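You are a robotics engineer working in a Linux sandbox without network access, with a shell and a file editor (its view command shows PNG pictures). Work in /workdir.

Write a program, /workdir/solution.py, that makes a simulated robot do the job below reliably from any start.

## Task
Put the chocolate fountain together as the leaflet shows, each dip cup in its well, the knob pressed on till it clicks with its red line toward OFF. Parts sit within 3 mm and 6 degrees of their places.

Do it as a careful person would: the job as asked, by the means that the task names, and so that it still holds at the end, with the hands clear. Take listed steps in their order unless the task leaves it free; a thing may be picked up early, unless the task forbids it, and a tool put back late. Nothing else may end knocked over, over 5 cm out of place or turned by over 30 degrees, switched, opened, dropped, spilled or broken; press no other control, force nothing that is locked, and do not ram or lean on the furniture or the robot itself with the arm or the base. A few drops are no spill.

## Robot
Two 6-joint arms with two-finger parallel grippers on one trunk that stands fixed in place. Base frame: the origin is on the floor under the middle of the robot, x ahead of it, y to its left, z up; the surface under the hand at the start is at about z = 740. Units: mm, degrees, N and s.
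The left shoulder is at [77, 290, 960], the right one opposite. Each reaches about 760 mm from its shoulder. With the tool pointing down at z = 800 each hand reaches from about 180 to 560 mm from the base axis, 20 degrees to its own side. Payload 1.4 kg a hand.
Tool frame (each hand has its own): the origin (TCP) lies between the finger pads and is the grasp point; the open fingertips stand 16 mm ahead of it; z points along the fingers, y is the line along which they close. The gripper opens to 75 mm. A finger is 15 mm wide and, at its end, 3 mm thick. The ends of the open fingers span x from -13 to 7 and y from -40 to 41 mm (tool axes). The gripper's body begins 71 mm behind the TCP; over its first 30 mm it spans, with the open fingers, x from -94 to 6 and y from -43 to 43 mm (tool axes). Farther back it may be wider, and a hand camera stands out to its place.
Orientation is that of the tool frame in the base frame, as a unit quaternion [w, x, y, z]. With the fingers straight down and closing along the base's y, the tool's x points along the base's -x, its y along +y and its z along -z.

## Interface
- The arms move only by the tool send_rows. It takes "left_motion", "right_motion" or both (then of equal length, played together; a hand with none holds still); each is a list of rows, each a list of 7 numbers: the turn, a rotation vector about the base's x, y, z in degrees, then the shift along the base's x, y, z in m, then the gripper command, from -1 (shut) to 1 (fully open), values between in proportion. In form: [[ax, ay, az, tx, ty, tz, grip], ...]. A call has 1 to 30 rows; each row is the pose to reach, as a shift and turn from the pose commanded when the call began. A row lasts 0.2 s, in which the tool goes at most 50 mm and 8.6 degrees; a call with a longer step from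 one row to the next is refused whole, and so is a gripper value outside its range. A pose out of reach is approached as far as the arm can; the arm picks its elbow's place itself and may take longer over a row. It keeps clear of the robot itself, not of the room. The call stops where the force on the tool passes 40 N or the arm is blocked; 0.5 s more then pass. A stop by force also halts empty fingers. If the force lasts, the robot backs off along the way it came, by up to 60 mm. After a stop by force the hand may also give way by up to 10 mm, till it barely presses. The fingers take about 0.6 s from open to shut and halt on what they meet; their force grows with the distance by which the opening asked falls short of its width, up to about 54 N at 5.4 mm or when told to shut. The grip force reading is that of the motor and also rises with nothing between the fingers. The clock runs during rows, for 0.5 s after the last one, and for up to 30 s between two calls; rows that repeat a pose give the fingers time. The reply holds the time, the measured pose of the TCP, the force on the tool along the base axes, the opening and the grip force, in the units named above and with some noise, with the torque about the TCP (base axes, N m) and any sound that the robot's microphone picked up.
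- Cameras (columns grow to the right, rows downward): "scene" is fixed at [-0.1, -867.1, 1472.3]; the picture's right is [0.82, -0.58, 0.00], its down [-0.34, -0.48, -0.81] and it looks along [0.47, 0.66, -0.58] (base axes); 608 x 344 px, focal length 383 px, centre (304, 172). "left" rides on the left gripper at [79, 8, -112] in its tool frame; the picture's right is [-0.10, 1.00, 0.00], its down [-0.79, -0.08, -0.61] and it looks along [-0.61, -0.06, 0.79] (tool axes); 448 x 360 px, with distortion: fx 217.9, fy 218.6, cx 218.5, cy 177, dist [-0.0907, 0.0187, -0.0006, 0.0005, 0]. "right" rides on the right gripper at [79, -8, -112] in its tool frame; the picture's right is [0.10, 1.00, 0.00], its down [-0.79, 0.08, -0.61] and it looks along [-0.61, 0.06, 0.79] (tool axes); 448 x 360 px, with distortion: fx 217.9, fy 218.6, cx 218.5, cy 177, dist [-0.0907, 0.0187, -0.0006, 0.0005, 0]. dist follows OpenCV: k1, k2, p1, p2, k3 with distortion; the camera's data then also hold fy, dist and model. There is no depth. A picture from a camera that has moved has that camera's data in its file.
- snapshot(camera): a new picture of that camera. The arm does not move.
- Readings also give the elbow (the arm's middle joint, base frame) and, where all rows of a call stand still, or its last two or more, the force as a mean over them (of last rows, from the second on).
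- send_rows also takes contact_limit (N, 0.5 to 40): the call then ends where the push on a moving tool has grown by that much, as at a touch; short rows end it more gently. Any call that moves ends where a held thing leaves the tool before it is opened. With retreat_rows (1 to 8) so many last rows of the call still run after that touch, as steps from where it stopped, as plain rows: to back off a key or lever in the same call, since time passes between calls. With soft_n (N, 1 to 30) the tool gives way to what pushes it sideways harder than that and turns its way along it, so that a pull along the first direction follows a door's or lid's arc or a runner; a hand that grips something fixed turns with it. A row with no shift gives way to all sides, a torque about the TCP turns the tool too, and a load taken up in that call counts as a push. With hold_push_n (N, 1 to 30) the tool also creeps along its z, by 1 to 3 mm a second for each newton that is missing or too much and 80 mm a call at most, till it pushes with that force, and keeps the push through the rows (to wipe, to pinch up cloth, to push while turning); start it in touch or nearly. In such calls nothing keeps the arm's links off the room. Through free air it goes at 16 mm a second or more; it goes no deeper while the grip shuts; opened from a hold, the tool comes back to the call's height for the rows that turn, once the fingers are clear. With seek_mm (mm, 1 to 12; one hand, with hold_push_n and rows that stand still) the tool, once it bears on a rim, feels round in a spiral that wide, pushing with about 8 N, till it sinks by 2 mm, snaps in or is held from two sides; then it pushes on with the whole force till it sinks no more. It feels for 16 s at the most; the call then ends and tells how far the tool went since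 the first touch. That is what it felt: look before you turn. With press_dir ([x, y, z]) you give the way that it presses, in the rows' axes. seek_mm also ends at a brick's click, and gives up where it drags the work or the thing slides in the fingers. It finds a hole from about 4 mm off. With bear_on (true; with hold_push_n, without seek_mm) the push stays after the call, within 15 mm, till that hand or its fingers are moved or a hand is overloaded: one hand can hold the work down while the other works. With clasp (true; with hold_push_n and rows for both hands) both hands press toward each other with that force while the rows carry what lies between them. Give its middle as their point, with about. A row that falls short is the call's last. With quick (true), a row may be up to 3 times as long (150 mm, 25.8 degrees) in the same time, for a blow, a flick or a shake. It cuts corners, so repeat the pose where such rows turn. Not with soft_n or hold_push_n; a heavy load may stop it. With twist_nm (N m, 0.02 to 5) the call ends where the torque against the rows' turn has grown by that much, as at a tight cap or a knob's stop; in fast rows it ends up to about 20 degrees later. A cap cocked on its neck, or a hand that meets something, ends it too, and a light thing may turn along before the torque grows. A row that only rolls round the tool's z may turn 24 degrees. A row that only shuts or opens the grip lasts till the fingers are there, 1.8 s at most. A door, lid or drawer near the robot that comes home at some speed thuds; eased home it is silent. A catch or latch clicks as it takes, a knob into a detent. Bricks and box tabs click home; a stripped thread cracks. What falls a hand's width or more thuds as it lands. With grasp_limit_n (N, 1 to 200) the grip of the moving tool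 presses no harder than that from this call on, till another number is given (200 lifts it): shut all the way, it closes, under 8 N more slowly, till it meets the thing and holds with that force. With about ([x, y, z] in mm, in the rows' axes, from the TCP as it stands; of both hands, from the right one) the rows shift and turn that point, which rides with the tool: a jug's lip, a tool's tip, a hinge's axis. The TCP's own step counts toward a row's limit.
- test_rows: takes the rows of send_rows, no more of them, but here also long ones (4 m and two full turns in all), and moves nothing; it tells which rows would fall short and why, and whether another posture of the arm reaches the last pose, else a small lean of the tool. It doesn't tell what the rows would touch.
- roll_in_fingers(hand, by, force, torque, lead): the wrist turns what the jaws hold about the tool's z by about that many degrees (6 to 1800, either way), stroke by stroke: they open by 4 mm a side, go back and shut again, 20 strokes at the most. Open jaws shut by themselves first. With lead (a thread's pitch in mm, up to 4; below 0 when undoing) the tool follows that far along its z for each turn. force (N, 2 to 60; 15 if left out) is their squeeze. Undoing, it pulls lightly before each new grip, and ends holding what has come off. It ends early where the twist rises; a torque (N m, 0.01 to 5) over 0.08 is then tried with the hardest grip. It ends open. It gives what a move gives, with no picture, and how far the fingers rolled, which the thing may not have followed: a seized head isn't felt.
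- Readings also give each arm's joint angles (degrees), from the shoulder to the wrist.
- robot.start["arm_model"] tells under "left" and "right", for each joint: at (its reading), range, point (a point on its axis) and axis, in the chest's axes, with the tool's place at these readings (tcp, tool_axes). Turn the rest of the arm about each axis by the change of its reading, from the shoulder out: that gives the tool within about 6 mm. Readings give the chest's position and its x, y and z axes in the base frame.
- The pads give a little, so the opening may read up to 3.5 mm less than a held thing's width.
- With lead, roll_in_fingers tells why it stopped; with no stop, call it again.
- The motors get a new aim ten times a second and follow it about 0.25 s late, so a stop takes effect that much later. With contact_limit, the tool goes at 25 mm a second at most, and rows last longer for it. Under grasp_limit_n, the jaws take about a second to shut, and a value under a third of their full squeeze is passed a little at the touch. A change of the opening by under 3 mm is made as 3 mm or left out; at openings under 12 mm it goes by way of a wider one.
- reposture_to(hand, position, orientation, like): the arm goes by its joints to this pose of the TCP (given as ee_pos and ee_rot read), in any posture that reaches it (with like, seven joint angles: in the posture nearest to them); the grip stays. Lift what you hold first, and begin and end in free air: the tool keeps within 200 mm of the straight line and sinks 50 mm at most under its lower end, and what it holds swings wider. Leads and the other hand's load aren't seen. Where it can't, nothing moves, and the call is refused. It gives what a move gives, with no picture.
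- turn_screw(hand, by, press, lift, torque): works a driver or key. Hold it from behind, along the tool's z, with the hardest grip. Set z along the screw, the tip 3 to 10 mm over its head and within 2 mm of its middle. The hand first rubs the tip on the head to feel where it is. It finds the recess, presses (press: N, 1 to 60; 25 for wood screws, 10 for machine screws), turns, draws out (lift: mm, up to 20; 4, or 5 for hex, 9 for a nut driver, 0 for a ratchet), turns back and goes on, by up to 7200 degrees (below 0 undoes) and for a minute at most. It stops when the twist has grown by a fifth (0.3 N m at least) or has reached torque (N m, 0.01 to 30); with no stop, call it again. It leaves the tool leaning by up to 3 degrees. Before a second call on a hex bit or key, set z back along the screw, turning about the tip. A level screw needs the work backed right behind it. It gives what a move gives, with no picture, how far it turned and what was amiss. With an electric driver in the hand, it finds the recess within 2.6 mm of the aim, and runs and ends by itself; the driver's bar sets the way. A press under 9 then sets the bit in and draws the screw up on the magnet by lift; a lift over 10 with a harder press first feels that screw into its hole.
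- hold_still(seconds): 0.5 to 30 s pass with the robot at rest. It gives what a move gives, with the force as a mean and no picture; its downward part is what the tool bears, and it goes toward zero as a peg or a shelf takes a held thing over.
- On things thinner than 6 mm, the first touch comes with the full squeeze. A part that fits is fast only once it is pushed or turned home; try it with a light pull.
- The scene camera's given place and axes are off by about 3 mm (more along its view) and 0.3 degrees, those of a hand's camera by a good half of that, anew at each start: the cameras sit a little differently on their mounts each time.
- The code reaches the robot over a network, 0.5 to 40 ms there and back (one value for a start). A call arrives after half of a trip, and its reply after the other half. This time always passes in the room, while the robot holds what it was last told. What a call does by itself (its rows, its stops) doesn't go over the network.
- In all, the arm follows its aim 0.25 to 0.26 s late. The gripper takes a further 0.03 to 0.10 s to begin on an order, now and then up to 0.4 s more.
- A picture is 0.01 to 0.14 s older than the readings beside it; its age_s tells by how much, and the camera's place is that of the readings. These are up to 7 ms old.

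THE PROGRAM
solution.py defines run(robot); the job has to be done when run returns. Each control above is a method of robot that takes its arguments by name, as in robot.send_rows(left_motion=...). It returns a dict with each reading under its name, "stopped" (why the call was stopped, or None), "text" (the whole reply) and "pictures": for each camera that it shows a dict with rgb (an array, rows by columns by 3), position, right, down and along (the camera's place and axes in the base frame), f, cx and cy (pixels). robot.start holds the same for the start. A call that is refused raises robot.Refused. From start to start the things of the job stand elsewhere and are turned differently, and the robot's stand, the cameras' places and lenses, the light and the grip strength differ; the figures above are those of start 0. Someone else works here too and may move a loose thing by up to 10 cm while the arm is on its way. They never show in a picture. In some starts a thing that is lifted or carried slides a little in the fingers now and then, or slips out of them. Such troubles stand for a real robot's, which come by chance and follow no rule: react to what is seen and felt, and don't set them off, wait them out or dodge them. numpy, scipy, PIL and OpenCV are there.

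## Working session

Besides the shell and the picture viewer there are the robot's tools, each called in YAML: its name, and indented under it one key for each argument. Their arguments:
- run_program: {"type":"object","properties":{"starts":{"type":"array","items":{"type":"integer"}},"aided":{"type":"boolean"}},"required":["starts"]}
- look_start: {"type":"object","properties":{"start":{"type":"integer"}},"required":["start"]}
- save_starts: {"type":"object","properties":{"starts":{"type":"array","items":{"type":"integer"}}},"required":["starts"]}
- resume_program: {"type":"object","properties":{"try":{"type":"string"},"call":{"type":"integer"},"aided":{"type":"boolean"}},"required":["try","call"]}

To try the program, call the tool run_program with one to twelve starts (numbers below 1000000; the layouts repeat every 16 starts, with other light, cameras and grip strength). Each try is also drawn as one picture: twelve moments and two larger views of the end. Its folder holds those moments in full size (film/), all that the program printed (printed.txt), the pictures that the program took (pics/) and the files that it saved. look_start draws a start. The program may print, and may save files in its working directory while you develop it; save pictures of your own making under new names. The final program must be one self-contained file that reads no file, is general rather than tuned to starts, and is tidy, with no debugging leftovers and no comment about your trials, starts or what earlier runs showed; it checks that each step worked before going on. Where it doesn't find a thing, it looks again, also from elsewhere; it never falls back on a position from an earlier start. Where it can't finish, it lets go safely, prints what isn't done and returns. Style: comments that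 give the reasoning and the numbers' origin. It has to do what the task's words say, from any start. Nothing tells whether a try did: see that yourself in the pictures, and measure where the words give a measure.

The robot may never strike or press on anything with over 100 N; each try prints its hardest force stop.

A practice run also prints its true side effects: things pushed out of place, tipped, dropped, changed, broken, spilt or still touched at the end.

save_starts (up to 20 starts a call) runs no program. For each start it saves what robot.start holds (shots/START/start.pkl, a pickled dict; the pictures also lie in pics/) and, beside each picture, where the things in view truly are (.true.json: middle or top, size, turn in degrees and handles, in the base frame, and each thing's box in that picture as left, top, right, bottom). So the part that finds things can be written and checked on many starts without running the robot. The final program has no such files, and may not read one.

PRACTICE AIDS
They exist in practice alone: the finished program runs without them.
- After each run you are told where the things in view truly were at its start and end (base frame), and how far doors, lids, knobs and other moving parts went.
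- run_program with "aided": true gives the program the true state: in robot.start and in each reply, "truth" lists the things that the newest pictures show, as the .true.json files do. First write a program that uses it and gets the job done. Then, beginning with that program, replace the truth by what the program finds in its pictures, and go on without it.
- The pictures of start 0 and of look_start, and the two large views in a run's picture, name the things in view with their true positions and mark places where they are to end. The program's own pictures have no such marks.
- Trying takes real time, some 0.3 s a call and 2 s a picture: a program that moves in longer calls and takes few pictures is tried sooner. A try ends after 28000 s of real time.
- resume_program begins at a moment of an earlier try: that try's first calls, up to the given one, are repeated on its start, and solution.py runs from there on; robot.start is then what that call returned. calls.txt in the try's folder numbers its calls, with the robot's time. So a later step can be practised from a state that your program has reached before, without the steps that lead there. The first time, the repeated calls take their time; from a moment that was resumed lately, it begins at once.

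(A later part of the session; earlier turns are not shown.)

```bash
cd /workdir; cat src/s7_arm.py; cat src/s6_plan.py
```

```text
# -------------------------------------------------------------------- arms

class Unable(Exception):
    """A step can't be done as things are; the message says why."""


class Stopped(Unable):
    """An arm has met something."""


class Astray(Unable):
    """The room is no longer as it was seen."""


def opposite(side):
    return SIDES[side == "left"]


def read_pose(reply, side):
    w, x, y, z = reply[f"{side}_ee_rot"]
    return Pose(reply[f"{side}_ee_pos"], Rotation.from_quat([x, y, z, w]).as_matrix())


class Arms:
    """Moves the hands to true poses, and takes their pictures."""

    # Degrees by which friction leaves each joint behind its command, and over which
    # travel that builds up after a reversal; both fitted to the readings of short moves.
    LAG, SLACK = np.array([0.14, 0.33, 0.22, 0.3, 0.25, 0.14]), 0.2
    STIFFNESS = np.array([80.0, 80.0, 80.0, 10.0, 10.0, 10.0])  # N m per radian, from the force readings

    def __init__(self, robot, names):
        self.robot, self.reply = robot, robot.start
        chest = np.array(robot.start["chest position"], float)
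        self.chains = {side: Chain(chest + [60.0, y, 0.0]) for side, y in zip(SIDES, (300.0, -300.0))}
        self.aim = {side: read_pose(self.reply, side) for side in SIDES}
        mounts = {side: self.aim[side].inverse() @ camera_pose(robot.start["pictures"][side]) for side in SIDES}
        self.world = World(self.chains, mounts, names)
        self.opening = dict.fromkeys(SIDES, 75.0)
        self.lag = {side: np.zeros(6) for side in SIDES}
        self.table_hue = {}
        self.clicked = False
        self.note(robot.start)

    def note(self, reply):
        self.reply = reply
        self.clicked |= any(sound in str(reply.get("heard")) for sound in ("snap", "click"))
        for side in SIDES:
            self.world.q[side] = self.chains[side].solve(read_pose(reply, side))

    def gap(self, side):
        return self.reply[f"{side}_finger_gap"]

    def commands(self, side, q, legs, stride):
        """Poses to command, one a row, that take the joints from q along the legs; and where they should end."""
        chain, lag = self.chains[side], self.lag[side]
        poses = [self.aim[side]]
        for leg in legs:
            path = np.array([q, *map(chain.eased, leg)])
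            steps = [chain.pose(a).twist_to(chain.pose(b)) for a, b in zip(path, path[1:])]
            # Near its full reach the elbow is truly up to 30 degrees from its reading. That gap closes at only
            # 5 degrees a second, and the hand strays by centimetres meanwhile, so it must change more slowly still.
            bends = path[:, 2] - chain.STRAIGHT
            drifts = np.abs(np.diff(np.hypot(bends, 32.0) - bends))
            rows = np.r_[0, np.cumsum([max(np.linalg.norm(step[:3]) / stride, np.linalg.norm(step[3:]) / 6.0, drift / 0.7, 1e-6)
                                       for step, drift in zip(steps, drifts)])]
            # A first short step takes up the slack; the leg eases out so that its corner isn't cut.
            marks = np.linspace(0, rows[-1], int(np.ceil(rows[-1])) + 1)
            marks = np.r_[0.15 * marks[1], marks[1:-1], rows[-1] - 0.25 * marks[1], rows[-1]]
            for mark in marks:
                target = np.array([np.interp(mark, rows, angles) for angles in path.T])
                lag += (self.LAG * np.sign(target - q) - lag) * (1 - np.exp(-np.abs(target - q) / self.SLACK))
                q, pose = target, chain.pose(target + lag)
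                step = poses[-1].twist_to(pose)
                count = int(max(np.linalg.norm(step[:3]) / 48, np.linalg.norm(step[3:]) / 8.3)) + 1
                poses += [poses[-1].twisted(step * (i + 1) / count) for i in range(count)]
        return poses[1:], q

    def send(self, poses, **options):
        """Play rows for one hand or both. Returns whether they ran to their end."""
        count = max(map(len, poses.values()))
        poses = {side: rows + rows[-1:] * (count - len(rows)) for side, rows in poses.items()}
        for first in range(0, count, 30):
            motions = {f"{side}_motion": [[*twist[3:].tolist(), *(twist[:3] / 1000).tolist(), self.opening[side] / 37.5 - 1]
                                          for twist in map(self.aim[side].twist_to, rows[first:first + 30])]
                       for side, rows in poses.items()}
            try:
                self.note(self.robot.send_rows(**motions, **options))
            except self.robot.Refused as refusal:
                raise Unable(f"a move was refused: {refusal}") from refusal
            if self.reply["stopped"] or any("out of reach" in key for key in self.reply):
                print("STOP", self.reply["stopped"], [k for k in self.reply if "reach" in k])  #dbg
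                self.aim.update({side: read_pose(self.reply, side) for side in poses})
                return False
            self.aim.update({side: rows[first:first + 30][-1] for side, rows in poses.items()})
        return True

    def follow(self, legs, stride=35.0, free=True):
        """Take each hand in `legs` along its legs, at `stride` mm a row."""
        plans = {side: self.commands(side, self.world.q[side], path, stride) for side, path in legs.items() if path}
        if plans and not self.send({side: poses for side, (poses, _) in plans.items()}):
            raise Stopped("the arm was stopped on its way")
        for side, (_, q) in plans.items() if free else ():
            # What is left is sag under a load, or an aim that a stop has shifted: aim off by part of it next time.
            miss = self.chains[side].pose(q).twist_to(read_pose(self.reply, side))
            self.aim[side] = self.aim[side].twisted(0.25 * miss)

    def line(self, side, goal, stride=15.0, free=True):
        """Straight to the goal."""
        start = self.world.hand(side)
        twist = start.twist_to(goal)
        shares = np.linspace(0, 1, int(np.linalg.norm(twist) / 10) + 2)[1:]
        leg = [self.world.joints_for(side, start.twisted(twist * share)) for share in shares]
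        if self.chains[side].margin(self.chains[side].eased(leg[-1])) < -6 or leg[-1][2] < -10:
            raise Unable("a place is out of reach")
        self.follow({side: [leg]}, stride, free)

    def settle(self, side, goal, point, tolerance, stride=15.0):
        """Go to the goal, and correct till the readings put `point` (tool frame) that near its place."""
        for count in range(3):
            self.line(side, goal, stride)
            twist = self.world.hand(side).twist_to(goal)
            miss = self.world.hand(side).to_world(point) - goal.to_world(point)
            if np.linalg.norm(miss * [1, 1, 0.5]) < tolerance and np.linalg.norm(twist[3:]) < 1.0:
                break
        print("  settle", count + 1, miss, twist[3:])  #dbg

    def bearing_down(self, side, q, point, force):
        """The joint angles to command so that, with the arm held at q, `point` (tool frame) presses straight down."""
        chain = self.chains[side]
        heights = np.array([chain.pose(q + np.degrees(1e-4) * joint).to_world(point)[2] for joint in np.eye(6)])
        levers = (heights - chain.pose(q).to_world(point)[2]) / 1e-4 / 1000
        return q - np.degrees(force * levers / self.STIFFNESS)

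    def press(self, side, q, point, force):
        twist = self.aim[side].twist_to(self.chains[side].pose(self.bearing_down(side, q, point, force)))
        count = int(max(np.linalg.norm(twist[:3]) / 10, np.linalg.norm(twist[3:]) / 2)) + 1
        self.send({side: [self.aim[side].twisted(twist * min(1, (i + 1) / count)) for i in range(count + 1)]})

    def rub(self, side, poses, point, force):
        """Go slowly through these poses while `point` presses down on something."""
        path = [self.bearing_down(side, self.world.joints_for(side, pose), point, force) for pose in poses]
        self.send({side: self.commands(side, path[0], [path[1:]], 1.4)[0]})

    def fingers(self, side, opening, **options):
        self.opening[side] = float(opening)
        self.send({side: [self.aim[side]]}, **options)

    def picture(self, side):
        data = self.robot.snapshot(camera=side)["pictures"][side]
        mount = self.world.mounts[side]
        self.world.q[side] = self.chains[side].solve(camera_pose(data) @ mount.inverse())
        picture = Picture(data, side, self.world.q[side], self.gap(side), mount)
        other = opposite(side)
        picture.blank_hand(self.world.hand(other).inverse() @ self.world.camera(picture), self.gap(other))
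        if side in self.table_hue:
            picture.label(self.table_hue[side])
        return picture


# ---------------------------------------------------------------- planning

GRIP_POINT = np.array([3.0, 0.0, 10.0])  # a part's axis goes through here, near the fingers' ends
AMPLE = 25.0                             # mm of room that is enough
BARRED, HOPELESS = 1e3, 1e6              # costs of a pose that is just impossible, and far from possible
TILTS = np.arange(0, 91, 5)
HEADINGS = np.arange(0, 360, 10)
# Places in the tool frame that the camera sees well: ahead of the fingers, and beside them.
VIEW_SPOTS = np.array([(45, 0, 60), (45, 0, 110), (45, 0, 160), (20, 85, 50), (20, -85, 50), (10, 110, 100), (10, -110, 100)])
# The table; the robot's platform, and the arms' feet and the pole on it (as test_rows tells them).
FURNITURE = (Block((1000, 2000, 40), Pose([650, 0, TABLE_Z - 40])),
             Block((320, 980, 280), Pose([0, 0, 600])),
             Block((240, 720, 170), Pose([0, 0, 880])))


# Where a part is taken or left: with the fingers so far open, and going so far straight up.
Site = collections.namedtuple("Site", "kind place gap lift")


@functools.lru_cache(maxsize=None)
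def hand_balls(gap):
    """Balls (x, y, z in the tool frame, and radius) that cover the hand and its camera."""
    fingers = np.vstack([finger_points(gap, 1), finger_points(gap, -1)])
    rail = [(x, y * max(31, gap / 2 + 13), z, 15) for x in np.linspace(-6, -81, 5)
            for y in np.linspace(-1, 1, 5) for z in (-75, -92)]
    motor = [(-44, 0, -120, 38), (-44, 0, -160, 42)]
    camera = [(15, 0, -130, 14), (40, 0, -128, 13), (62, 0, -125, 13), (86, 8, -121, 17), (86, -8, -121, 17)]
    return np.vstack([np.c_[fingers, np.zeros(len(fingers))], rail, motor, camera])


def load_balls(kind, pose):
    """Points on a carried part that has this pose in the tool frame."""
    lines = [solid.pose.to_world(line[0][::3]) for solid in kind.solids for line in solid.edges(np.array([1e4, 0, 0]))]
    points = pose.to_world(np.vstack(lines))
    return np.c_[points, np.full(len(points), 2.0)]


def grasp_pose(kind, place, heading, tilt):
    axes = tool_axes(heading, tilt)
    return Pose(place + kind.grip_height * UP - axes @ GRIP_POINT, axes)


def hover_pose(grasp):
    """Back from a grasp, where the fingers are clear of the part and the camera sees all of it."""
    return grasp.shifted(-60 * grasp.R[:, 2] - 50 * grasp.R[2, 2] * UP)


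def taking_gap(kind):
    return min(kind.width + 20, 75)


def leaving_gap(kind):
    return kind.width + 12


class Planner:
    """Chooses grasps and ways that are in reach and clear of what the world holds now."""

    def __init__(self, world, without=(), other_arm=None, other_postures=()):
        self.world = world
        counter = (Block((600, 2000, 50), Pose([world.counter + 300, 0, COUNTER_Z - 4])),
                   Block((400, 2000, 80), Pose([world.counter + 270, 0, COUNTER_Z - 80])))  # its corbels begin 70 mm back
        self.solids = world.solids(without) + [(block, block.pose) for block in FURNITURE + counter]
        for q in (world.q[other_arm], *other_postures) if other_arm else ():
            # The robot itself stops an arm 40 to 60 mm short of the other.
            arm = Balls(self.arm_balls(other_arm, q, hand_balls(50)) + [0, 0, 0, 55])
            self.solids.append((arm, arm.pose))
        self.origins = np.array([pose.p for _, pose in self.solids])
        self.bounds = np.array([solid.bound for solid, _ in self.solids])

    def arm_balls(self, side, q, balls):
        """The hand's balls in the room, and some more for the forearm, the wrist and the motor that stands out from it."""
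        frames = self.world.link_frames(side, q)[0]
        links = np.vstack([np.linspace(frames[3].p, frames[4].p, 6), frames[5].to_world([0 * UP, 70 * UP])])
        return np.c_[np.vstack([frames[-1].to_world(balls[:, :3]), links]), np.r_[balls[:, 3], [45.0] * len(links)]]

    def gaps(self, side, q, balls):
        """The arm's distance from each solid, up to AMPLE."""
        balls = self.arm_balls(side, q, balls)
        centres, radii = balls[:, :3], balls[:, 3]
        near = cdist(self.origins, centres) - self.bounds[:, None] - radii < AMPLE
        gaps = np.full(len(self.solids), AMPLE)
        for index in np.flatnonzero(near.any(1)):
            (solid, pose), some = self.solids[index], near[index]
            gaps[index] = (solid.distance(pose.to_local(centres[some])) - radii[some]).min(initial=AMPLE)
        return gaps

    def pose_cost(self, side, poses, balls):
        """Grows as the arm nears a joint's limit or a solid in any of these poses.

        It is over BARRED where the arm can't be, and still tells by how much, so that a search finds its way out.
        """
        chain, margin, slack, gaps = self.world.chains[side], 99.0, 45.0, AMPLE
        for pose in poses:
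            if chain.margin(chain.solve(pose)) < -40:  # more than the arm's errors can make up for
                return HOPELESS
            q = self.world.joints_for(side, pose, rounds=2)
            margin, slack = min(margin, chain.margin(q)), min(slack, chain.slack(q))
            if margin < -20:
                return HOPELESS
            gaps = np.minimum(gaps, self.gaps(side, q, balls))
            lack = max(0.0, -margin) / 2 + max(0.0, -gaps.min())
            if lack > 12:
                return HOPELESS
        tight = np.maximum(0.0, 6 - np.r_[margin, gaps])
        return (max(0.0, 22 - margin)**2 / 45 + (45 - slack)**2 / 100 + 1.5 * max(0.0, 12 - slack)**2
                + ((AMPLE - gaps)**2).sum() / AMPLE + 3 * tight @ tight + BARRED * (lack > 0) * (1 + lack))

    def site_cost(self, site, side, grasp):
        """The cost of taking or leaving a part at this site, with the hand in this pose."""
        swing = wrap(bearing(grasp.R[:, 1]) - 90 - bearing(site.place - self.world.chains[side].foot))
        hover = hover_pose(grasp)
        poses = grasp, hover, grasp.shifted(site.lift * UP), grasp.shifted((hover.p - grasp.p) / 2)
        return self.pose_cost(side, poses, hand_balls(site.gap)) + abs(swing) / 30

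    def grasp_cost(self, site, side, tilt, heading):
        least, best, most = site.kind.tilts
        if abs(wrap(heading - bearing(site.place - self.world.chains[side].foot))) > 100 - 0.6 * tilt or not least <= tilt <= most:
            return HOPELESS
        return self.site_cost(site, side, grasp_pose(site.kind, site.place, heading, tilt)) + ((tilt - best) / 15)**2

    def grasp_costs(self, site):
        """The same by side, tilt and heading."""
        return np.array([[[self.grasp_cost(site, side, tilt, heading) for heading in HEADINGS]
                          for tilt in TILTS] for side in SIDES])

    def polish(self, sites, side, angles, rigid):
        """The cost, tilt and two headings of the best way between two sites that is near these angles.

        If rigid, the headings keep their difference.
        """
        def cost(angles):
            return sum(self.grasp_cost(site, side, angles[0], heading) for site, heading in zip(sites, angles[1:]))

        ways = np.array([(1, 0, 0), (0, 2, 2)] if rigid else [(1, 0, 0), (0, 2, 0), (0, 0, 2)], float)
        fit = minimize(lambda steps: cost(angles + steps @ ways), np.zeros(len(ways)), method="Nelder-Mead",
                       options={"initial_simplex": 2 * np.eye(len(ways) + 1)[:, 1:], "maxfev": 70, "xatol": 0.1, "fatol": 0.1})
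        return fit.fun, *(angles + fit.x @ ways)

    def viewpoints(self, side, target, balls):
        """Poses, the best first, from which the hand's camera has a near view of the target."""
        found = []
        for tilt, swing, spot in itertools.product(range(5, 81, 15), range(-75, 76, 15), VIEW_SPOTS):
            axes = tool_axes(bearing(target - self.world.chains[side].foot) + swing, tilt)
            pose = Pose(target - axes @ spot, axes)
            cost = self.pose_cost(side, [pose], balls)
            if cost < BARRED:
                found.append((cost + np.linalg.norm(spot - self.world.mounts[side].p) / 20, pose))
        return sorted(found, key=lambda offer: offer[0])

    def sweep(self, side, start, goal):
        """Poses from start to goal in even steps of distance, heading and height from the arm's foot."""
        foot = self.world.chains[side].foot
        ends = np.array([(np.hypot(*(pose.p - foot)[:2]), bearing(pose.p - foot), pose.p[2]) for pose in (start, goal)])
        first, last = about_z(-ends[0, 1]) @ start.R, about_z(-ends[1, 1]) @ goal.R
        length = max(np.linalg.norm(goal.p - start.p) / 25, np.linalg.norm(start.twist_to(goal)[3:]) / 6)
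        poses = []
        for share in np.linspace(0, 1, int(length) + 2)[1:]:
            radius, heading, height = ends[0] + share * (ends[1] - ends[0])
            poses.append(Pose(foot * [1, 1, 0] + about_z(heading) @ [radius, 0, height],
                              about_z(heading) @ turn(share * turn_vector(last @ first.T)) @ first))
        return poses

    def raised(self, side, pose, height, radius):
        """The pose taken up to this height and in to this radius, or as near to it as is in reach."""
        chain = self.world.chains[side]
        offset = (pose.p - chain.foot) * [1, 1, 0]
        for change in (0, -10, -20, 20, -35, -50, 50, -75, -100, 100, -140, -180):
            out = unit(offset) * (min(np.linalg.norm(offset), radius) + change)
            via = Pose(chain.foot * [1, 1, 0] + out + max(height, pose.p[2]) * UP, pose.R)
            q = self.world.joints_for(side, via)
            if chain.margin(q) > 2 and chain.slack(q) > 5:
                return via
        return pose

    def route(self, side, goal, balls):
        """Legs (lists of joint angles) to the goal: up, across and down. None if no way is clear.

        The way across is over the height of all loose parts, as one may have been moved unseen.
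        """
        start, chain = self.world.hand(side), self.world.chains[side]
        lowest = min((balls[:, :3] @ pose.R[2] - balls[:, 3]).min() for pose in (start, goal))
        floor = TABLE_Z + 75 - lowest if np.linalg.norm((goal.p - start.p)[:2]) > 60 else 0.0
        at_ends = np.minimum(*(self.gaps(side, self.world.joints_for(side, pose), balls) for pose in (start, goal)))
        wanted, best, least_lack = np.minimum(at_ends - 3, 22.0), None, 12.0
        base, rng = max(floor, min(start.p[2], goal.p[2])), np.random.default_rng(0)
        # The plain ways come first; then the same again and again, with ever wider random swerves at both ends.
        for swerve, rise, radius in itertools.product(range(50), (0, 40, 90, 150, 220, 300), (999, 450, 340)):
            swerves = rng.normal(size=(2, 6)) * [20, 20, 0, 0, 0, 5] * min(1.5 * swerve, 4.5)
            stops = [start, *(self.raised(side, pose.twisted(twist), base + rise, radius)
                              for pose, twist in zip((start, goal), swerves)), goal]
            sweeps = [self.sweep(side, a, b) for a, b in zip(stops, stops[1:]) if np.linalg.norm(a.twist_to(b)) > 0.5]
            lack = 0.0
            for pose in itertools.chain(*sweeps):
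                q = self.world.joints_for(side, pose)
                gaps = self.gaps(side, q, balls)
                lack = max(lack, (wanted - gaps).max())
                if lack >= least_lack or chain.margin(q) < -3 or (gaps < np.minimum(wanted, 5)).any():
                    break
            else:
                best, least_lack = sweeps, lack
            if best is not None and least_lack <= 2 * swerve:
                return [[self.world.joints_for(side, pose) for pose in sweep] for sweep in best]
        return None


def pair_costs(take, leave):
    """For each turn of the part (in steps of HEADINGS), the cost of the best way to carry it over."""
    return np.array([(take + np.roll(leave, -step, axis=2)).min() for step in range(len(HEADINGS))])


def best_pair(take, leave, step):
    """The side of the best way with that turn, and its tilt and headings for taking and leaving."""
    total = take + np.roll(leave, -step, axis=2)
    side, tilt, heading = np.unravel_index(total.argmin(), total.shape)
    return SIDES[side], np.array([TILTS[tilt], HEADINGS[heading], HEADINGS[heading] + HEADINGS[step]], float)
```

```bash
cd /workdir; cat src/s4_world.py
```

```text
# --------------------------------------------------------------- estimator

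class Thing:
    """A thing in the room. Its pose is `anchor`, nudged by its six numbers of the state.

    The anchor is given in its carrier's frame: the room (None), a hand's side or another thing.
    """

    def __init__(self, name, slot):
        self.name, self.kind, self.slot = name, KINDS[name], slot
        self.anchor = self.carrier = None
        self.mark = None  # of the knob: degrees from its own x to its red line


class Fit(dict):
    """For each side's picture and each thing in it: the length of its edges that fit, and of all (in 4 pixels)."""

    def length(self, which):
        return sum(total for pair, (_, total) in self.items() if which in pair)

    def share(self, which):
        """The share that fits, of a thing's edges or of those in a side's picture."""
        return sum(fitting for pair, (fitting, _) in self.items() if which in pair) / max(self.length(which), 1e-9)


class World:
    """One Kalman filter over the arms' errors and the poses of all things.

    The hands are read up to a centimetre and some degrees from where they are,
    while the parts have about a millimetre of play. So each picture is matched
    edge by edge to the shapes above, which tells both where the things are and
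    how the readings err.
    """

    FOOT_DOUBT = (7.0, 1.0)    # mm and degrees by which an arm's foot may differ from the model
    LINK_DOUBT = (2.0, 0.7)    # the same for each link
    JOINT_DOUBT = 3.0          # degrees by which a joint's zero may be off
    SAG_DOUBT = 2.0            # degrees a pitch joint gives under an arm reaching 500 mm
    MOUNT_DOUBT = (1.5, 0.25)  # the hand camera's mount
    REST_DOUBT = (0.7, 0.2)    # what the model leaves over; it changes with the posture
    EDGE_DOUBT = 1.0           # pixels, for an edge point with no other within 4 pixels
    JOINT_AXES = (2, 1, 1, 1, 2, 0)

    def __init__(self, chains, mounts, names):
        self.chains, self.mounts = chains, mounts
        self.q = dict.fromkeys(SIDES, np.zeros(6))  # the joint readings now, and at the last look
        self.looked = self.q.copy()
        self.counter = 630.0  # x of the counter's edge
        doubts = []

        def slot(values):
            doubts.extend(values)
            return np.arange(len(doubts) - len(values), len(doubts))

        link_doubts = np.tile(np.repeat(self.LINK_DOUBT, 3), (7, 1))
        link_doubts[0] = np.repeat(self.FOOT_DOUBT, 3)
        link_doubts[np.arange(1, 7), np.add(self.JOINT_AXES, 3)] = self.JOINT_DOUBT
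        self.links = {side: np.array([slot(row) for row in link_doubts]) for side in SIDES}
        self.sag = {side: slot([self.SAG_DOUBT] * 3) for side in SIDES}
        self.mount = {side: slot(np.repeat(self.MOUNT_DOUBT, 3)) for side in SIDES}
        self.rest = {side: slot(np.repeat(self.REST_DOUBT, 3)) for side in SIDES}
        self.things = [Thing(name, slot(np.zeros(6))) for name in names]
        self.state, self.spread = np.zeros(len(doubts)), np.diag(np.square(doubts))

    def __getitem__(self, name):
        return next(thing for thing in self.things if thing.name == name)

    def known(self):
        return [thing for thing in self.things if thing.anchor is not None]

    def put(self, thing, anchor, doubt, carrier=None):
        """Start a thing's estimate afresh."""
        thing.anchor, thing.carrier = anchor, carrier
        self.state[thing.slot] = self.spread[thing.slot] = self.spread[:, thing.slot] = 0.0
        self.loosen(thing.slot, doubt)

    def loosen(self, slot, doubt):
        """Add doubt: for each number of the slot, or along each row of a matrix."""
        ways = np.diag(doubt) if np.ndim(doubt) == 1 else doubt
        self.spread[np.ix_(slot, slot)] += ways.T @ ways

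    def fading(self, side, q):
        """The share of the last look's leftover error that holds at these joint angles: it fades over some 20 degrees."""
        return np.exp(-np.linalg.norm(q - self.looked[side]) / 20.0)

    def note_look(self, side):
        slot, kept = self.rest[side], self.fading(side, self.q[side])
        self.state[slot] *= kept
        self.spread[slot] *= kept
        self.spread[:, slot] *= kept
        self.loosen(slot, np.repeat(self.REST_DOUBT, 3) * np.sqrt(1 - kept**2))
        self.looked[side] = self.q[side]

    # Each frame comes with its effect: the twist it makes for a change of the state.

    def nudge(self, pose, effect, slot, share=1.0):
        pose, effect = pose.nudged(share * self.state[slot]), effect.copy()
        effect[:, slot] += share * pose.leverage()
        return pose, effect

    def link_frames(self, side, q):
        """Where the links truly are at these readings, and the load on each pitch joint."""
        chain = self.chains[side]
        slopes = np.radians(np.cumsum(q[1:4]) - [90.0, 90.0 + chain.STRAIGHT, 90.0])
        spans = np.cos(slopes) * [chain.UPPER, chain.FORE, chain.WRIST + 60.0]  # out to the hand's mass
        loads = np.cumsum(spans[::-1])[::-1] / 500.0
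        errors = self.state[self.links[side]]
        errors[2:5, 4] += loads * self.state[self.sag[side]]
        return chain.frames(q, errors), loads

    def joints_for(self, side, pose, rounds=3):
        """The joint readings at which the hand truly has this pose."""
        chain = self.chains[side]
        q = chain.solve(pose)
        for _ in range(rounds):
            true = self.link_frames(side, q)[0][-1].nudged(self.fading(side, q) * self.state[self.rest[side]])
            q = chain.solve(pose @ true.inverse() @ chain.pose(q))
        return q

    def hand_frame(self, side, q=None):
        q = self.q[side] if q is None else q
        frames, loads = self.link_frames(side, q)
        effect = np.zeros((6, len(self.state)))
        for frame, slot in zip(frames, self.links[side]):
            effect[:, slot] = frame.leverage()
        effect[:, self.sag[side]] = effect[:, self.links[side][2:5, 4]] * loads
        return self.nudge(frames[-1], effect, self.rest[side], self.fading(side, q))

    def camera_frame(self, side, q=None):
        hand, effect = self.hand_frame(side, q)
        return self.nudge(hand @ self.mounts[side], effect, self.mount[side])

    def frame(self, thing):
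        if thing.carrier is None:
            return self.nudge(thing.anchor, np.zeros((6, len(self.state))), thing.slot)
        pose, effect = self.hand_frame(thing.carrier) if thing.carrier in SIDES else self.frame(thing.carrier)
        return self.nudge(pose @ thing.anchor, effect, thing.slot)

    def pose(self, thing):
        return self.frame(thing)[0]

    def hand(self, side):
        return self.hand_frame(side)[0]

    def camera(self, picture):
        return self.camera_frame(picture.side, picture.q)[0]

    def solids(self, without=()):
        """Every known thing's solids with their poses."""
        poses = [(thing, self.pose(thing)) for thing in self.known() if thing not in without]
        return [(solid, pose @ solid.pose) for thing, pose in poses for solid in thing.kind.solids]

    def hidden(self, points, eye, solids):
        rays, hidden = unit(eye - points), np.zeros(len(points), bool)
        for solid, pose in solids:
            hidden |= solid.hides(pose.to_local(points), rays @ pose.R)
        return hidden

    def visible_edges(self, picture, things):
        """For each thing, the edge points that the picture should show and their steps, in its frame."""
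        camera, solids, edges = self.camera(picture), self.solids(), {}
        for thing in things:
            if thing.name == "leaflet":  # its print has too many false edges; it is only kept clear of
                continue
            pose = self.pose(thing)
            lines = [(solid.pose.to_world(points), steps @ solid.pose.R.T) for solid in thing.kind.solids
                     for points, steps in solid.edges((pose @ solid.pose).to_local(camera.p))]
            points, steps = (np.vstack(part) for part in zip(*lines))
            keep = picture.shows(picture.project(camera, pose.to_world(points)))
            keep[keep] = ~self.hidden(pose.to_world(points[keep]), camera.p, solids)
            if keep.sum() >= 8:
                edges[thing] = points[keep], steps[keep]
        return edges

    def drawn(self, picture, thing, points, steps):
        """Where a thing's edge points lie in the picture, their normals, and how much edge each stands for."""
        camera, pose = self.camera(picture), self.pose(thing)
        pixels = picture.project(camera, pose.to_world(points))
        strides = picture.project(camera, pose.to_world(points + steps)) - pixels
        return pixels, unit(strides[:, ::-1] * [-1, 1]), np.minimum(np.linalg.norm(strides, axis=1) / 4.0, 1.0)

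    def pixel_rows(self, picture, thing, points, normals):
        """How far each of the thing's points moves along its normal in the picture, per unit of the state."""
        (camera, camera_effect), (pose, effect) = self.camera_frame(picture.side, picture.q), self.frame(thing)
        points = pose.to_world(points)
        moves = picture.project(camera, points + 0.01 * np.eye(3)[:, None]) - picture.project(camera, points)
        gradient = (moves * normals).sum(-1).T / 0.01
        return np.c_[gradient, np.radians(np.cross(points, gradient))] @ (effect - camera_effect)

    def weigh_in(self, prior, rows, misses, weights, tolerance):
        """Set the state from the prior and these measurements, with outliers weighed down.

        Returns the spread that goes with it.
        """
        misses, trust = misses + rows @ (self.state - prior), weights
        for softness in (4.0, 2.0, 1.0, 1.0):
            trust = weights / (1 + ((misses - rows @ (self.state - prior)) / (softness * tolerance))**2)
            spread = np.linalg.solve(np.eye(len(prior)) + self.spread @ (rows.T * trust) @ rows, self.spread)
            self.state = prior + spread @ rows.T @ (trust * misses)
        return (spread + spread.T) / 2

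    def match(self, pictures, things, rough=False, start=None):
        """Fit the state to the edges of these things, in one picture or one from each hand.

        A rough fit goes by their outlines against the table alone, and reaches three times as far.
        With a start, a state that is known to be near, only the edges next to that are taken.
        """
        self.q.update({picture.side: picture.q for picture in pictures})
        for side in SIDES:
            self.note_look(side)
        prior, spread, fit = self.state.copy(), self.spread, Fit()
        self.state = prior if start is None else start
        edges = [(picture, *seen) for picture in pictures for seen in self.visible_edges(picture, things).items()]
        scale, most = 3.0 if rough else 1.0, 7.0 if start is None else 3.0
        for least in (3.0, 2.0, 1.5, 1.5) if edges else ():
            found = []
            for picture, thing, (points, steps) in edges:
                pixels, normals, lengths = self.drawn(picture, thing, points, steps)
                rows = self.pixel_rows(picture, thing, points, normals)
                reach = np.clip(2.5 * np.sqrt(np.abs(((rows @ spread) * rows).sum(1))), least * scale, most * scale)
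                misses, clear = (picture.find_outline(thing.kind.colour, pixels, normals, reach) if rough
                                 else picture.find_edges(pixels, normals, reach))
                fit[picture.side, thing] = lengths @ ((np.abs(misses) < scale) * np.minimum(2.5 * clear, 1)), lengths.sum()
                found.append((rows, misses, clear * lengths / (scale * self.EDGE_DOUBT)**2))
            spread = self.weigh_in(prior, *(np.concatenate(part) for part in zip(*found)), 0.6 * scale)
        self.spread = spread
        return fit

    def search(self, pictures, things, slot, ways):
        """The state, changed in this slot by up to about twice these ways, that best lays the edges along the pictures' grain.

        Random changes are tried, and then more like the best of them, on an ever less blurred grain.
        """
        state, pixels = self.state, []
        for picture in pictures:
            edges, drawings = self.visible_edges(picture, things), []
            for way in (*ways, np.zeros(6)):
                self.state = state.copy()
                self.state[slot] += way
                drawings.append([np.concatenate(part) for part in
                                 zip(*(self.drawn(picture, thing, *edges[thing]) for thing in edges))])
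            if edges:
                at, normals, lengths = drawings.pop()
                doubled = (normals @ [1, 1j])**2 * lengths
                pixels.append((picture, at, np.array([drawing[0] - at for drawing in drawings]), np.c_[doubled.real, doubled.imag]))
        rng, best = np.random.default_rng(0), np.vstack([np.eye(len(ways)), -np.eye(len(ways))]) * np.sqrt(len(ways))
        for blur in (4.0, 4.0, 3.0, 2.0, 1.5, 1.0, 1.0):
            tries = rng.multivariate_normal(best.mean(0), np.cov(best.T) + 0.003 * np.eye(len(ways)), 500)
            scores = -0.1 * (tries**2).sum(1)
            for picture, at, moves, wanted in pixels:
                grain = cv2.GaussianBlur(picture.grain, (0, 0), blur) * np.sqrt(blur)
                scores += (lookup(grain, at + np.tensordot(tries, moves, 1)) * wanted).sum((1, 2))
            best = tries[np.argsort(-scores)[:40]]
        self.state, state = state, state.copy()
        state[slot] += best[0] @ ways
        return state

    def track(self, pictures, suspects):
        """Match all things, and where that goes badly, see whether something has jumped.

        The suspects are sides, whose arms may err more than was thought, and things that may
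        have shifted, each with the ways in which it can. A jump has to fit clearly better,
        except for an arm near its full reach, which often falls short of its readings.
        """
        self.q.update({picture.side: picture.q for picture in pictures})
        for side in SIDES:
            self.note_look(side)
        prior = self.state.copy(), self.spread.copy()
        fit = self.match(pictures, self.known())
        for suspect, ways in suspects:
            stretched = suspect in SIDES and self.q[suspect][2] < 45
            if fit.length(suspect) < 6 or fit.share(suspect) > 0.75 and not stretched:
                continue
            slot = self.rest[suspect] if suspect in SIDES else suspect.slot
            shown = [picture for picture in pictures if picture.side == suspect or suspect not in SIDES]
            start = self.search(shown, [thing for thing in self.known() if suspect in (thing, thing.carrier, *SIDES)], slot, ways)
            kept, (self.state, self.spread) = (self.state, self.spread), (array.copy() for array in prior)
            self.loosen(slot, ways)
            loosened = self.state.copy(), self.spread.copy()
            other = self.match(pictures, self.known(), start=start)
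            print("  jump?", getattr(suspect, "name", suspect), "%.2f -> %.2f of %.0f" % (fit.share(suspect), other.share(suspect), fit.length(suspect)), (self.state - kept[0])[slot])  #dbg
            if other.share(suspect) > max(0.5, fit.share(suspect) + (-0.02 if stretched else 0.08 + 5 / fit.length(suspect))):
                print("  JUMP")  #dbg
                fit, prior = other, loosened
            else:
                self.state, self.spread = kept
        return fit

    def refit(self, pictures, thing, anchors, doubt):
        """Start a thing afresh from each anchor and keep the best fit. Returns the share of edges that fit."""
        before, fits = (self.state, self.spread), []
        for anchor in anchors:
            self.state, self.spread = (array.copy() for array in before)
            self.put(thing, anchor, doubt, thing.carrier)
            fits.append((self.match(pictures, [thing]).share(thing), anchor, self.state, self.spread))
        share, thing.anchor, self.state, self.spread = max(fits, key=lambda fit: fit[0])
        return share

    def local(self, thing):
        """The thing's pose in its carrier's frame."""
        return thing.anchor.nudged(self.state[thing.slot])

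    def grip_doubt(self, part):
        """The ways in which a held part can slide between the pads or swing about their line, each by about 1 mm."""
        x, y, z = self.local(part).R  # the tool's axes in the part's frame
        # The knob is too small for its lean to be seen well, and the auger's foot is far from the fingers.
        turns = np.array([y, np.cross(y, UP) / 3]) / (30.0 if part.kind.radius > 15 else 200.0)
        return np.block([[np.array([x, y / 4, z]), np.zeros((3, 3))],
                         [np.cross(part.kind.grip_height * UP, turns), np.degrees(turns)]])
```

```bash
cd /workdir; cat src/s5_find.py; cat dev/spy.py; cat build.py
```

```text
# ----------------------------------------------------------------- finding

CELL = 3.0  # mm between the places of the table that are tried
AREA = np.stack(np.meshgrid(np.arange(200, 860, CELL), np.arange(-780, 700, CELL), [TABLE_Z],
                            indexing="ij"), -1)[:, :, 0]  # all that either hand can reach, and a margin
ON_TABLE = np.array([1.0, 1.0, 0.0, 0.0, 0.0, 0.0])  # a standing thing can only be elsewhere in x and y


def table_hue(world, pictures):
    """The commonest colour on the middle of the table."""
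    points = AREA[30:170:4, 100:420:4].reshape(-1, 3)
    pixels = [picture.project(world.camera(picture), points) for picture in pictures]
    hues = np.vstack([lookup(picture.hue, at[picture.shows(at)]) for picture, at in zip(pictures, pixels)])
    hue = np.median(hues, axis=0)
    for reach in (0.15, 0.1, 0.06):
        hue = np.median(hues[np.linalg.norm((hues - hue)[:, :2], axis=1) < reach], axis=0)
    return hue


def outline_scores(picture, camera, kind, places):
    """How well a round part standing at each place explains the colours, from 0 to 1.

    Seen from the camera, each of its rings covers a disc of the table. Just inside
    the outline of these discs has to be the part's colour, just outside the table's.
    """
    rings = np.vstack([solid.corners for solid in kind.solids])
    height = camera.p[2] - places[0, 2]
    growth = height / (height - rings[:, 1])
    angles = np.linspace(0, 2 * np.pi, 20, endpoint=False)
    ways = np.c_[np.cos(angles), np.sin(angles), 0 * angles]
    away = (places - camera.p) * [1, 1, 0]
    ahead = (away @ ways.T)[..., None]
    outermost = (ahead * (growth - 1) + rings[:, 0] * growth).argmax(-1)[..., None]
    outline = places[:, None] + away[:, None] * (growth[outermost] - 1) + ways * (rings[:, 0] * growth)[outermost]
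    margin = ways * (2.4 + 0.03 * kind.radius) * np.hypot(1, ahead / height)
    outside, inside, deeper = (picture.labels_at(camera, outline + side * margin) for side in (1.2, -1, -2.2))
    own, seen = LABELS[kind.colour], (outside != UNSEEN) & (inside != UNSEEN)
    fits = (inside == own) * (0.5 + 0.5 * (deeper == own)) * (outside != own) * (0.6 + 0.4 * (outside == TABLE))
    shares = (fits * seen).sum(1) / np.maximum(seen.sum(1), 0.8 * len(ways))
    return shares if kind.colour in ("pale", "dark") else np.sqrt(shares)  # nothing else has a cup's colour


def sightings(world, picture, kind, places):
    """The places, with their scores, at which the picture seems to show a part of this kind."""
    camera = world.camera(picture)
    # Farther off, or from lower down, parts are too small or hide each other.
    range_limit = 2.2 * (camera.p[2] - TABLE_Z - 0.7 * kind.height)
    places = places[np.einsum("ij,ij->i", places - camera.p, places - camera.p) < range_limit**2]
    places = places[picture.labels_at(camera, places + [-0.6 * kind.radius, 0, 3]) == LABELS[kind.colour]]
    for y in (-0.7, 0.7):
        places = places[picture.labels_at(camera, places + [0, y * kind.radius, kind.height / 3]) != TABLE]
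    beside = places[:, None] + np.array([(0, 1, 0), (0, -1, 0), (-1, 0, 0)]) * (kind.radius + 10)
    places = places[(picture.labels_at(camera, beside) == TABLE).any(1)]
    found = []
    scores = outline_scores(picture, camera, kind, places) if len(places) else np.zeros(1)
    while scores.max() > 0.5:
        near = np.linalg.norm(places - places[scores.argmax()], axis=1) < kind.radius + 10
        top = near & (scores > scores.max() - 0.1)
        found.append((places[top].mean(0), scores.max()))
        scores[near] = 0
    return found


def vacant(world, picture, thing):
    """Whether the picture shows bare table where most of this thing should be."""
    camera, pose = world.camera(picture), world.pose(thing)
    points = pose.to_world([(x * thing.kind.radius, y * thing.kind.radius, thing.kind.height / 4)
                            for x, y in itertools.product((-0.5, -0.2, 0.2, 0.5), repeat=2)])
    labels = picture.labels_at(camera, points[~world.hidden(points, camera.p, world.solids([thing]))])
    return (labels == TABLE).sum() > len(points) / 2


def find_round_parts(world, pictures, things):
    """Put each of these things where most pictures agree that it stands, if anywhere.

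    The best supported go first, so that two parts alike in colour don't claim one place.
    """
    places = AREA.reshape(-1, 3)
    for thing in things:
        thing.anchor = thing.mark = None
    offers, solids = [], world.solids([thing for thing in world.things if thing.carrier in (None, *SIDES)])
    for kind in {thing.kind for thing in things}:
        found = [(place, score) for picture in pictures for place, score in sightings(world, picture, kind, places)
                 if not world.hidden(place[None] + kind.height / 2 * UP, world.camera(picture).p, solids)[0]]
        for place, _ in found:
            spots, scores = zip(*(other for other in found if np.linalg.norm(other[0] - place) < 15))
            offers.append((((np.array(scores) - 0.4)**2).sum(), kind, np.mean(spots, axis=0)))
    for support, kind, place in sorted(offers, key=lambda offer: -offer[0]):
        waiting = [thing for thing in things if thing.kind is kind and thing.anchor is None]
        probe = place[None] + 5 * UP
        room = min((solid.distance(pose.to_local(probe))[0] for solid, pose in world.solids()), default=np.inf)
        if waiting and support > 0.04 and room > 0.6 * kind.radius:
            world.put(waiting[0], Pose(place), 6 * ON_TABLE)
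            print(waiting[0].name[:6], round(support, 2))  #dbg


def colour_map(world, pictures, colour, height):
    """For each cell of the area, the share of the pictures that show this colour at this height."""
    votes, views = np.zeros(AREA.shape[:2], np.float32), np.full(AREA.shape[:2], 0.01, np.float32)
    for picture in pictures:
        labels = picture.labels_at(world.camera(picture), AREA + height * UP)
        votes += labels == LABELS[colour]
        views += labels != UNSEEN
    return votes / views


def find_rectangle(shares, depth, width, yaws, sides):
    """The pose at which a rectangle best covers a colour map, and a score up to 1.

    `sides` lists the outward directions of the sides along which the colour has to end.
    """
    band = max(10.0, depth / 6)  # so wide a strip inside each side is compared with one outside
    reach = int((np.hypot(depth, width) / 2 + band) / CELL)
    cells = np.moveaxis(np.mgrid[-reach:reach + 1, -reach:reach + 1], 0, -1) * CELL
    best = None, 0.0
    for yaw in yaws:
        local = cells @ about_z(yaw)[:2, :2]
        beyond = np.abs(local) - [depth / 2, width / 2]
        kernel = np.zeros(cells.shape[:2], np.float32)
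        for side in sides:
            facing = (local @ side > 0) & (beyond @ np.abs(side[::-1]) < 0)
            for sign in (1, -1):
                strip = facing & (np.abs(sign * (beyond @ np.abs(side)) - band / 2) < band / 2)
                kernel -= sign * strip / strip.sum() / len(sides)
        scores = cv2.filter2D(shares, -1, kernel, borderType=cv2.BORDER_REPLICATE)
        if scores.max() > best[1]:
            best = Pose(AREA.reshape(-1, 3)[scores.argmax()], about_z(yaw)), scores.max()
    return best


def find_square_thing(world, pictures, thing):
    """Put the base, the auger's holder or the leaflet where it shows, if anywhere."""
    around = np.array([(-1, 0), (0, 1), (0, -1), (1, 0)])
    shares = colour_map(world, pictures, thing.kind.colour, 20 if thing.name == "base" else 4)
    if thing.name == "base":
        pose, score = find_rectangle(shares, *PLATE[:2], range(-90, 90, 2), around)
    elif thing.name == "holder":
        pose, score = find_rectangle(shares, 80, 80, range(-45, 45, 5), around)
    else:  # of the leaflet only a strip along its foot is sought; it faces the robot
        pose, score = find_rectangle(shares, 30, 420, range(-30, 31, 2), around[:3])
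        pose = pose and pose @ Pose([-15, 0, 0])
    print(thing.name, round(score, 2))  #dbg
    if score < 0.2:
        return
    if thing.name == "base" and thing.anchor:  # it has been moved, but hardly turned right round
        pose = pose @ Pose([0, 0, 0], about_z(180 * (pose.R[:, 0] @ thing.anchor.R[:, 0] < 0)))
    elif thing.name == "base":  # the plate looks the same both ways round, but the housing's steel ring is off its middle
        steel = colour_map(world, pictures, "pale", HOUSING_TOP)
        apart = np.linalg.norm(AREA[:, :, None] - pose.to_world([[HOUSING_X, 0, 0], [-HOUSING_X, 0, 0]]), axis=-1)
        rings = [steel[np.abs(apart[..., way] - 13) < 5].mean() for way in (0, 1)]
        print("steel", np.round(rings, 2) * 100)  #dbg
        pose = pose @ Pose([0, 0, 0], about_z(180 * np.argmax(rings)))
    world.put(thing, pose, 6 * ON_TABLE + [0, 0, 0, 0, 0, 2])


def match_each(world, pictures, things=None, rough=False):
    """Match these things, or all, in one picture after the other. Returns the fits together."""
    total = Fit()
    for index, picture in enumerate(pictures):
        fit = world.match([picture], world.known() if things is None else things, rough)
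        total.update({(index, thing): lengths for (_, thing), lengths in fit.items()})
    return total


def find_all(world, pictures):
    """Find every thing, and the arms' errors with them.

    At first the pictures disagree by centimetres. The base is found all the same; fitting to
    it brings them near enough for the small parts, and fitting to these does the rest.
    """
    start, round_parts = world.spread.copy(), [thing for thing in world.things[3:] if thing.name != "auger"]
    for stage in range(3):
        world.spread = start.copy()  # the same pictures must not count twice
        for thing in world.things:
            thing.anchor = None
        for thing in world.things[:3 if stage else 1]:
            find_square_thing(world, pictures, thing)
        find_round_parts(world, pictures, round_parts if stage else [])
        match_each(world, pictures, rough=stage < 2)
        if HOOK: HOOK(stage)  #dbg
HOOK = None  #dbg


def counter_edge(data):
    """How far ahead the granite counter over the table's far part begins, from the scene camera's picture.

    The picture is laid out flat at the height of the counter's underside. Its edge
    is where, all along a line, the colour changes and a speckle sets in.
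    """
    if data["position"][2] < COUNTER_Z + 200:  # from its own height it shows no depth: give it much room
        return 630.0
    ahead = np.arange(540.0, 860.0, 4.0)
    grid = np.stack(np.meshgrid(ahead, np.arange(-480, 480, 8.0), [COUNTER_Z], indexing="ij"), -1)[:, :, 0]
    local = camera_pose(data).to_local(grid)
    pixels = (local[..., :2] / local[..., 2:] * data["f"] + [data["cx"], data["cy"]] - 0.5).astype(np.float32)
    tone = cv2.remap(np.log(data["rgb"].astype(np.float32) + 20), pixels, None, cv2.INTER_LINEAR, borderValue=[np.nan] * 3)
    strips = tone.reshape(len(ahead), -1, 10, 3)
    colour, speckle = np.median(strips, 2), np.median(np.abs(np.diff(strips.mean(-1))), 2) + 0.005

    def evidence(row):
        step = np.linalg.norm(colour[row + 1:row + 4].mean(0) - colour[row - 3:row].mean(0), axis=-1)
        terms = step.clip(0, 0.4) * np.log(speckle[row + 1:row + 16].mean(0) / speckle[row - 10:row - 1].mean(0)).clip(0, 1.5)
        return np.nansum(terms) / max(np.isfinite(terms).sum(), 6)  # a few strips alone prove little

    return ahead[max(range(10, len(ahead) - 16), key=evidence)]


def red_line(picture, camera, knob):
    """The direction of the knob's red line in the knob's frame, and its doubt (degrees). None if unseen.

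    The line runs from the middle of the top to its rim. It is drawn in all directions,
    and a little off the middle, and compared with the redness of the top's pixels.
    From 200 mm straight above that is good to about half a degree.
    """
    top = knob @ Pose(UP * RED_LINE_Z)
    elevation, distance = unit(top.to_local(camera.p))[2], np.linalg.norm(camera.p - top.p)
    rim = picture.project(camera, top.to_world([about_z(angle)[:, 0] * 11.0 for angle in range(0, 360, 15)]))
    mask = cv2.fillConvexPoly(np.zeros_like(picture.free), np.round(rim * 16).astype(np.int32), 1, shift=4)
    if elevation < 0.35 or len(rows) < 30 or not picture.shows(picture.project(camera, top.p)):
        return None
    rgb = picture.rgb[rows, columns].astype(float)
    red = (rgb[:, 0] * np.median(rgb[:, 1] / (rgb[:, 0] + 1)) - rgb[:, 1]) / (rgb[:, 0] + 10)
    red = unit(red.clip(-0.2 * red.max()) - red.clip(-0.2 * red.max()).mean())
    stroke = np.array(list(itertools.product(np.linspace(1.3, 8.7, 11), (-0.55, 0.0, 0.55), [0.0])))

    def likeness(guess):
        pixels = picture.project(camera, top.to_world(stroke @ about_z(guess[0]).T + [*guess[1:], 0]))
        drawn = np.exp(-cdist(np.c_[columns, rows], pixels, "sqeuclidean") / (2 * 0.65**2)).sum(1)
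        return unit(drawn - drawn.mean()) @ red

    first = max(itertools.product(range(0, 360, 15), (-1.2, 0, 1.2), (-1.2, 0, 1.2)), key=likeness)
    fit = minimize(lambda guess: (guess[1:]**2).sum() * 0.0003 - likeness(guess), first, method="Nelder-Mead",
                   options={"initial_simplex": first + np.r_[[[0, 0, 0]], np.diag([4, 0.4, 0.4])], "xatol": 0.03})
    print("  line", fit.x, round(-fit.fun, 2), round(elevation, 2))  #dbg
    return (fit.x[0], 0.6 / elevation**2 * max(1.0, distance / 200)**2) if -fit.fun > 0.65 else None


# ---- dev only
import pickle,builtins,traceback,os
np.set_printoptions(precision=1,suppress=True,linewidth=220)
_OUT=open("out.txt","w");_LOG=[];_HOOK=[None]
def print(*a):
    _OUT.write(" ".join(str(x) for x in a)+"\n");_OUT.flush()
_TN={'fountain base':'base','fountain basin':'basin','long tower sleeve':'long sleeve','short tower sleeve':'short sleeve','large fountain tier':'large tier','medium fountain tier':'medium tier','small fountain tier':'small tier','fountain auger':'auger','fountain crown':'crown','control knob':'knob','fountain leaflet':'leaflet','auger holder':'holder',**{c+' dip cup':c+' cup' for c in('pink','teal','yellow','purple')}}
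_TRUTH={}
def extras(r): return {k:v for k,v in r.items() if not k.startswith(('left_','right_','left joints','right joints','chest','clock','pictures','text','truth','stopped','arm_model','stops so far'))}
def _strip(r):
    r=dict(r)
    if r.get('pictures'): r['pictures']={k:{a:b for a,b in v.items() if a!='rgb'} for k,v in r['pictures'].items()}
    return r
class Spy:
    def __init__(s,robot): s._r=robot;s.start=robot.start;s.Refused=robot.Refused;_LOG.append(('start',{},_strip(robot.start)))
    def __getattr__(s,n):
        def f(**k):
            r=getattr(s._r,n)(**k);_LOG.append((n,k,_strip(r)))
            if n=='snapshot':
                _TRUTH['now']=r.get('truth') or []
                for t in _TRUTH['now']:
                    if t['name']=='fountain base':_TRUTH['base']=t
            e={a:b for a,b in extras(r).items() if 'mean' not in a}
            if e and n!='snapshot':print('  [%d]'%(len(_LOG)-1),e)
            return r
        return f
def debug(job,pictures,fit,thing):
    picture=pictures[-1];w=job.world;s='  #%d %s'%(len(_LOG)-1,' '.join('%s%.2f'%(p.side[0],fit.share(p.side)) for p in pictures))
    s+=' base %.2f rest %s'%(fit.share(job.base),w.state[w.rest[picture.side]][:3])
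    low=[(t.name,round(float(fit.share(t)),2)) for t in w.known() if fit.length(t)>15 and fit.share(t)<.35 and t is not thing and t.name not in('auger','holder')]
    if thing is not None and thing.anchor is not None:
        B=w.pose(job.base);P=B.inverse()@w.pose(thing);c=P.to_world(UP*thing.kind.height/2)
        s+=' | %s %.2f/%.0f nudge %s seat %s lean %.1f'%(thing.name[:6],fit.share(thing),fit.length(thing),w.state[thing.slot][:5],P.p-job.seat(thing),P.lean())
        tb=_TRUTH.get('base');T=[t for t in _TRUTH.get('now',[]) if _TN.get(t['name'])==thing.name]
        if tb and T:
            TB=Pose(tb['centre'][:2]+[740],about_z(tb['yaw']+90));t=min(T,key=lambda t:np.linalg.norm(TB.to_local(t['centre'])-c))
            s+=' | err %s tilt %s'%(c-TB.to_local(t['centre']),t['tilt'])
            if thing.name=='knob':s+=' yaw %.0f'%wrap(t['yaw']-tb['yaw'])
    print(s,low or '')
_EV=[];_DEPTH=[0]
def _wrap(name):
    g=getattr(World,name)
    def enc(a):
        if isinstance(a,Thing):return ('T',int(a.slot[0]))
        if isinstance(a,Picture):return ('P',a.call,a.side,a.q,a.gap)
        if isinstance(a,Pose):return ('F',a.p.copy(),a.R.copy())
        if isinstance(a,list):return [enc(x) for x in a]
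        if isinstance(a,tuple):return ('U',[enc(x) for x in a])
        return a
    def f(self,*a,**k):
        if not _DEPTH[0]:_EV.append(('q',len(_LOG)-1,dict(self.q),{}));_EV.append((name,len(_LOG)-1,[enc(x) for x in a],{i:enc(x) for i,x in k.items()}))
        _DEPTH[0]+=1
        try:return g(self,*a,**k)
        finally:_DEPTH[0]-=1
    setattr(World,name,f)
for _n in('put','loosen','match','refit','track'):_wrap(_n)
_pi=Picture.__init__
def _init(s,data,side,q,gap,mount):_pi(s,data,side,q,gap,mount);s.call=len(_LOG)-1;s.gap=gap
Picture.__init__=_init
_fa=find_all
def find_all(w,pics):
    _DEPTH[0]+=1;_fa(w,pics);_DEPTH[0]-=1
    for t in w.known():_EV.append(('put',len(_LOG)-1,[('T',int(t.slot[0])),('F',t.anchor.p,t.anchor.R),np.zeros(6)],{}))
    _EV.append(('state',len(_LOG)-1,[w.state.copy(),w.spread.copy(),dict(w.q),dict(w.looked)],{}))
class Quit(Exception):pass
def dropped(job,part):
    p=job.world.pose(part);r=job.arms.robot.snapshot(camera='scene')
    print('  DROPPED from',p.p,[(t['centre'],t['tilt']) for t in r.get('truth') or [] if _TN.get(t['name'])==part.name])
def checkpoint(job,part):
    w,a=job.world,job.arms;F=lambda p:p and (p.p,p.R)
    pickle.dump(dict(call=len(_LOG)-1,state=w.state,spread=w.spread,q=w.q,looked=w.looked,counter=w.counter,things=[(F(t.anchor),w.things.index(t.carrier) if isinstance(t.carrier,Thing) else t.carrier,t.mark) for t in w.things],
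      aim={s:F(p) for s,p in a.aim.items()},mounts={s:F(p) for s,p in w.mounts.items()},opening=a.opening,lag=a.lag,hue=a.table_hue,table=job.table,truth=_TRUTH,chest=a.robot.start['chest position']),open('ck%d.pkl'%job.parts.index(part),'wb'))
    print('@',job.parts.index(part),'call',len(_LOG)-1)
def restore(robot,path):
    d=pickle.load(open(path,'rb'));robot.start=dict(robot.start);robot.start['chest position']=d['chest']
    robot.start['pictures']={s:dict(position=[0,0,0],right=[1,0,0],down=[0,1,0],along=[0,0,1]) for s in SIDES}
    job=Job(robot);w,a=job.world,job.arms;w.state,w.spread,w.q=d['state'],d['spread'],d['q'];w.looked=d.get('looked',dict(w.q));F=lambda p:p and Pose(*p)
    for t,(an,c,m) in zip(w.things,d['things']):t.anchor,t.carrier,t.mark=F(an),w.things[c] if isinstance(c,int) else c,m
    a.aim={s:F(p) for s,p in d['aim'].items()};w.mounts.update({s:F(p) for s,p in d['mounts'].items()});a.opening,a.lag,a.table_hue,job.table=d['opening'],d['lag'],d['hue'],d['table'];_TRUTH.update(d['truth'])
    w.counter=d['counter'] if 'counter' in d else d['overhang'][0][1][0]-300
    _LOG[0][2]['mounts']=d['mounts'];_EV.clear()
    for t in w.known():_EV.append(('put',0,[('T',int(t.slot[0])),('F',t.anchor.p,t.anchor.R),np.zeros(6),('T',int(t.carrier.slot[0])) if isinstance(t.carrier,Thing) else t.carrier],{}))
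    _EV.append(('state',0,[w.state.copy(),w.spread.copy(),dict(w.q),dict(w.looked)],{}))
    return job
_run=run
def run(robot):
    try:_run(Spy(robot))
    except Exception:
        print(traceback.format_exc());builtins.print(traceback.format_exc()[-400:])
    finally:
        if not _HOOK[0]:pickle.dump(_LOG,open('calls.pkl','wb'));pickle.dump(_EV,open('events.pkl','wb'))
import glob,sys,re
s=''.join(open(f).read() for f in sorted(glob.glob('/workdir/src/s*.py')))
if 'final' in sys.argv: s=''.join(l for l in s.splitlines(True) if not l.rstrip().endswith('#dbg'))
else: s+=open('/workdir/dev/spy.py').read()
for a in sys.argv[1:]:
    if a.endswith('.py'): s+='\n'+open(a).read()
compile(s,'solution.py','exec');open('/workdir/solution.py','w').write(s);print(len(s.splitlines()),'lines')
```

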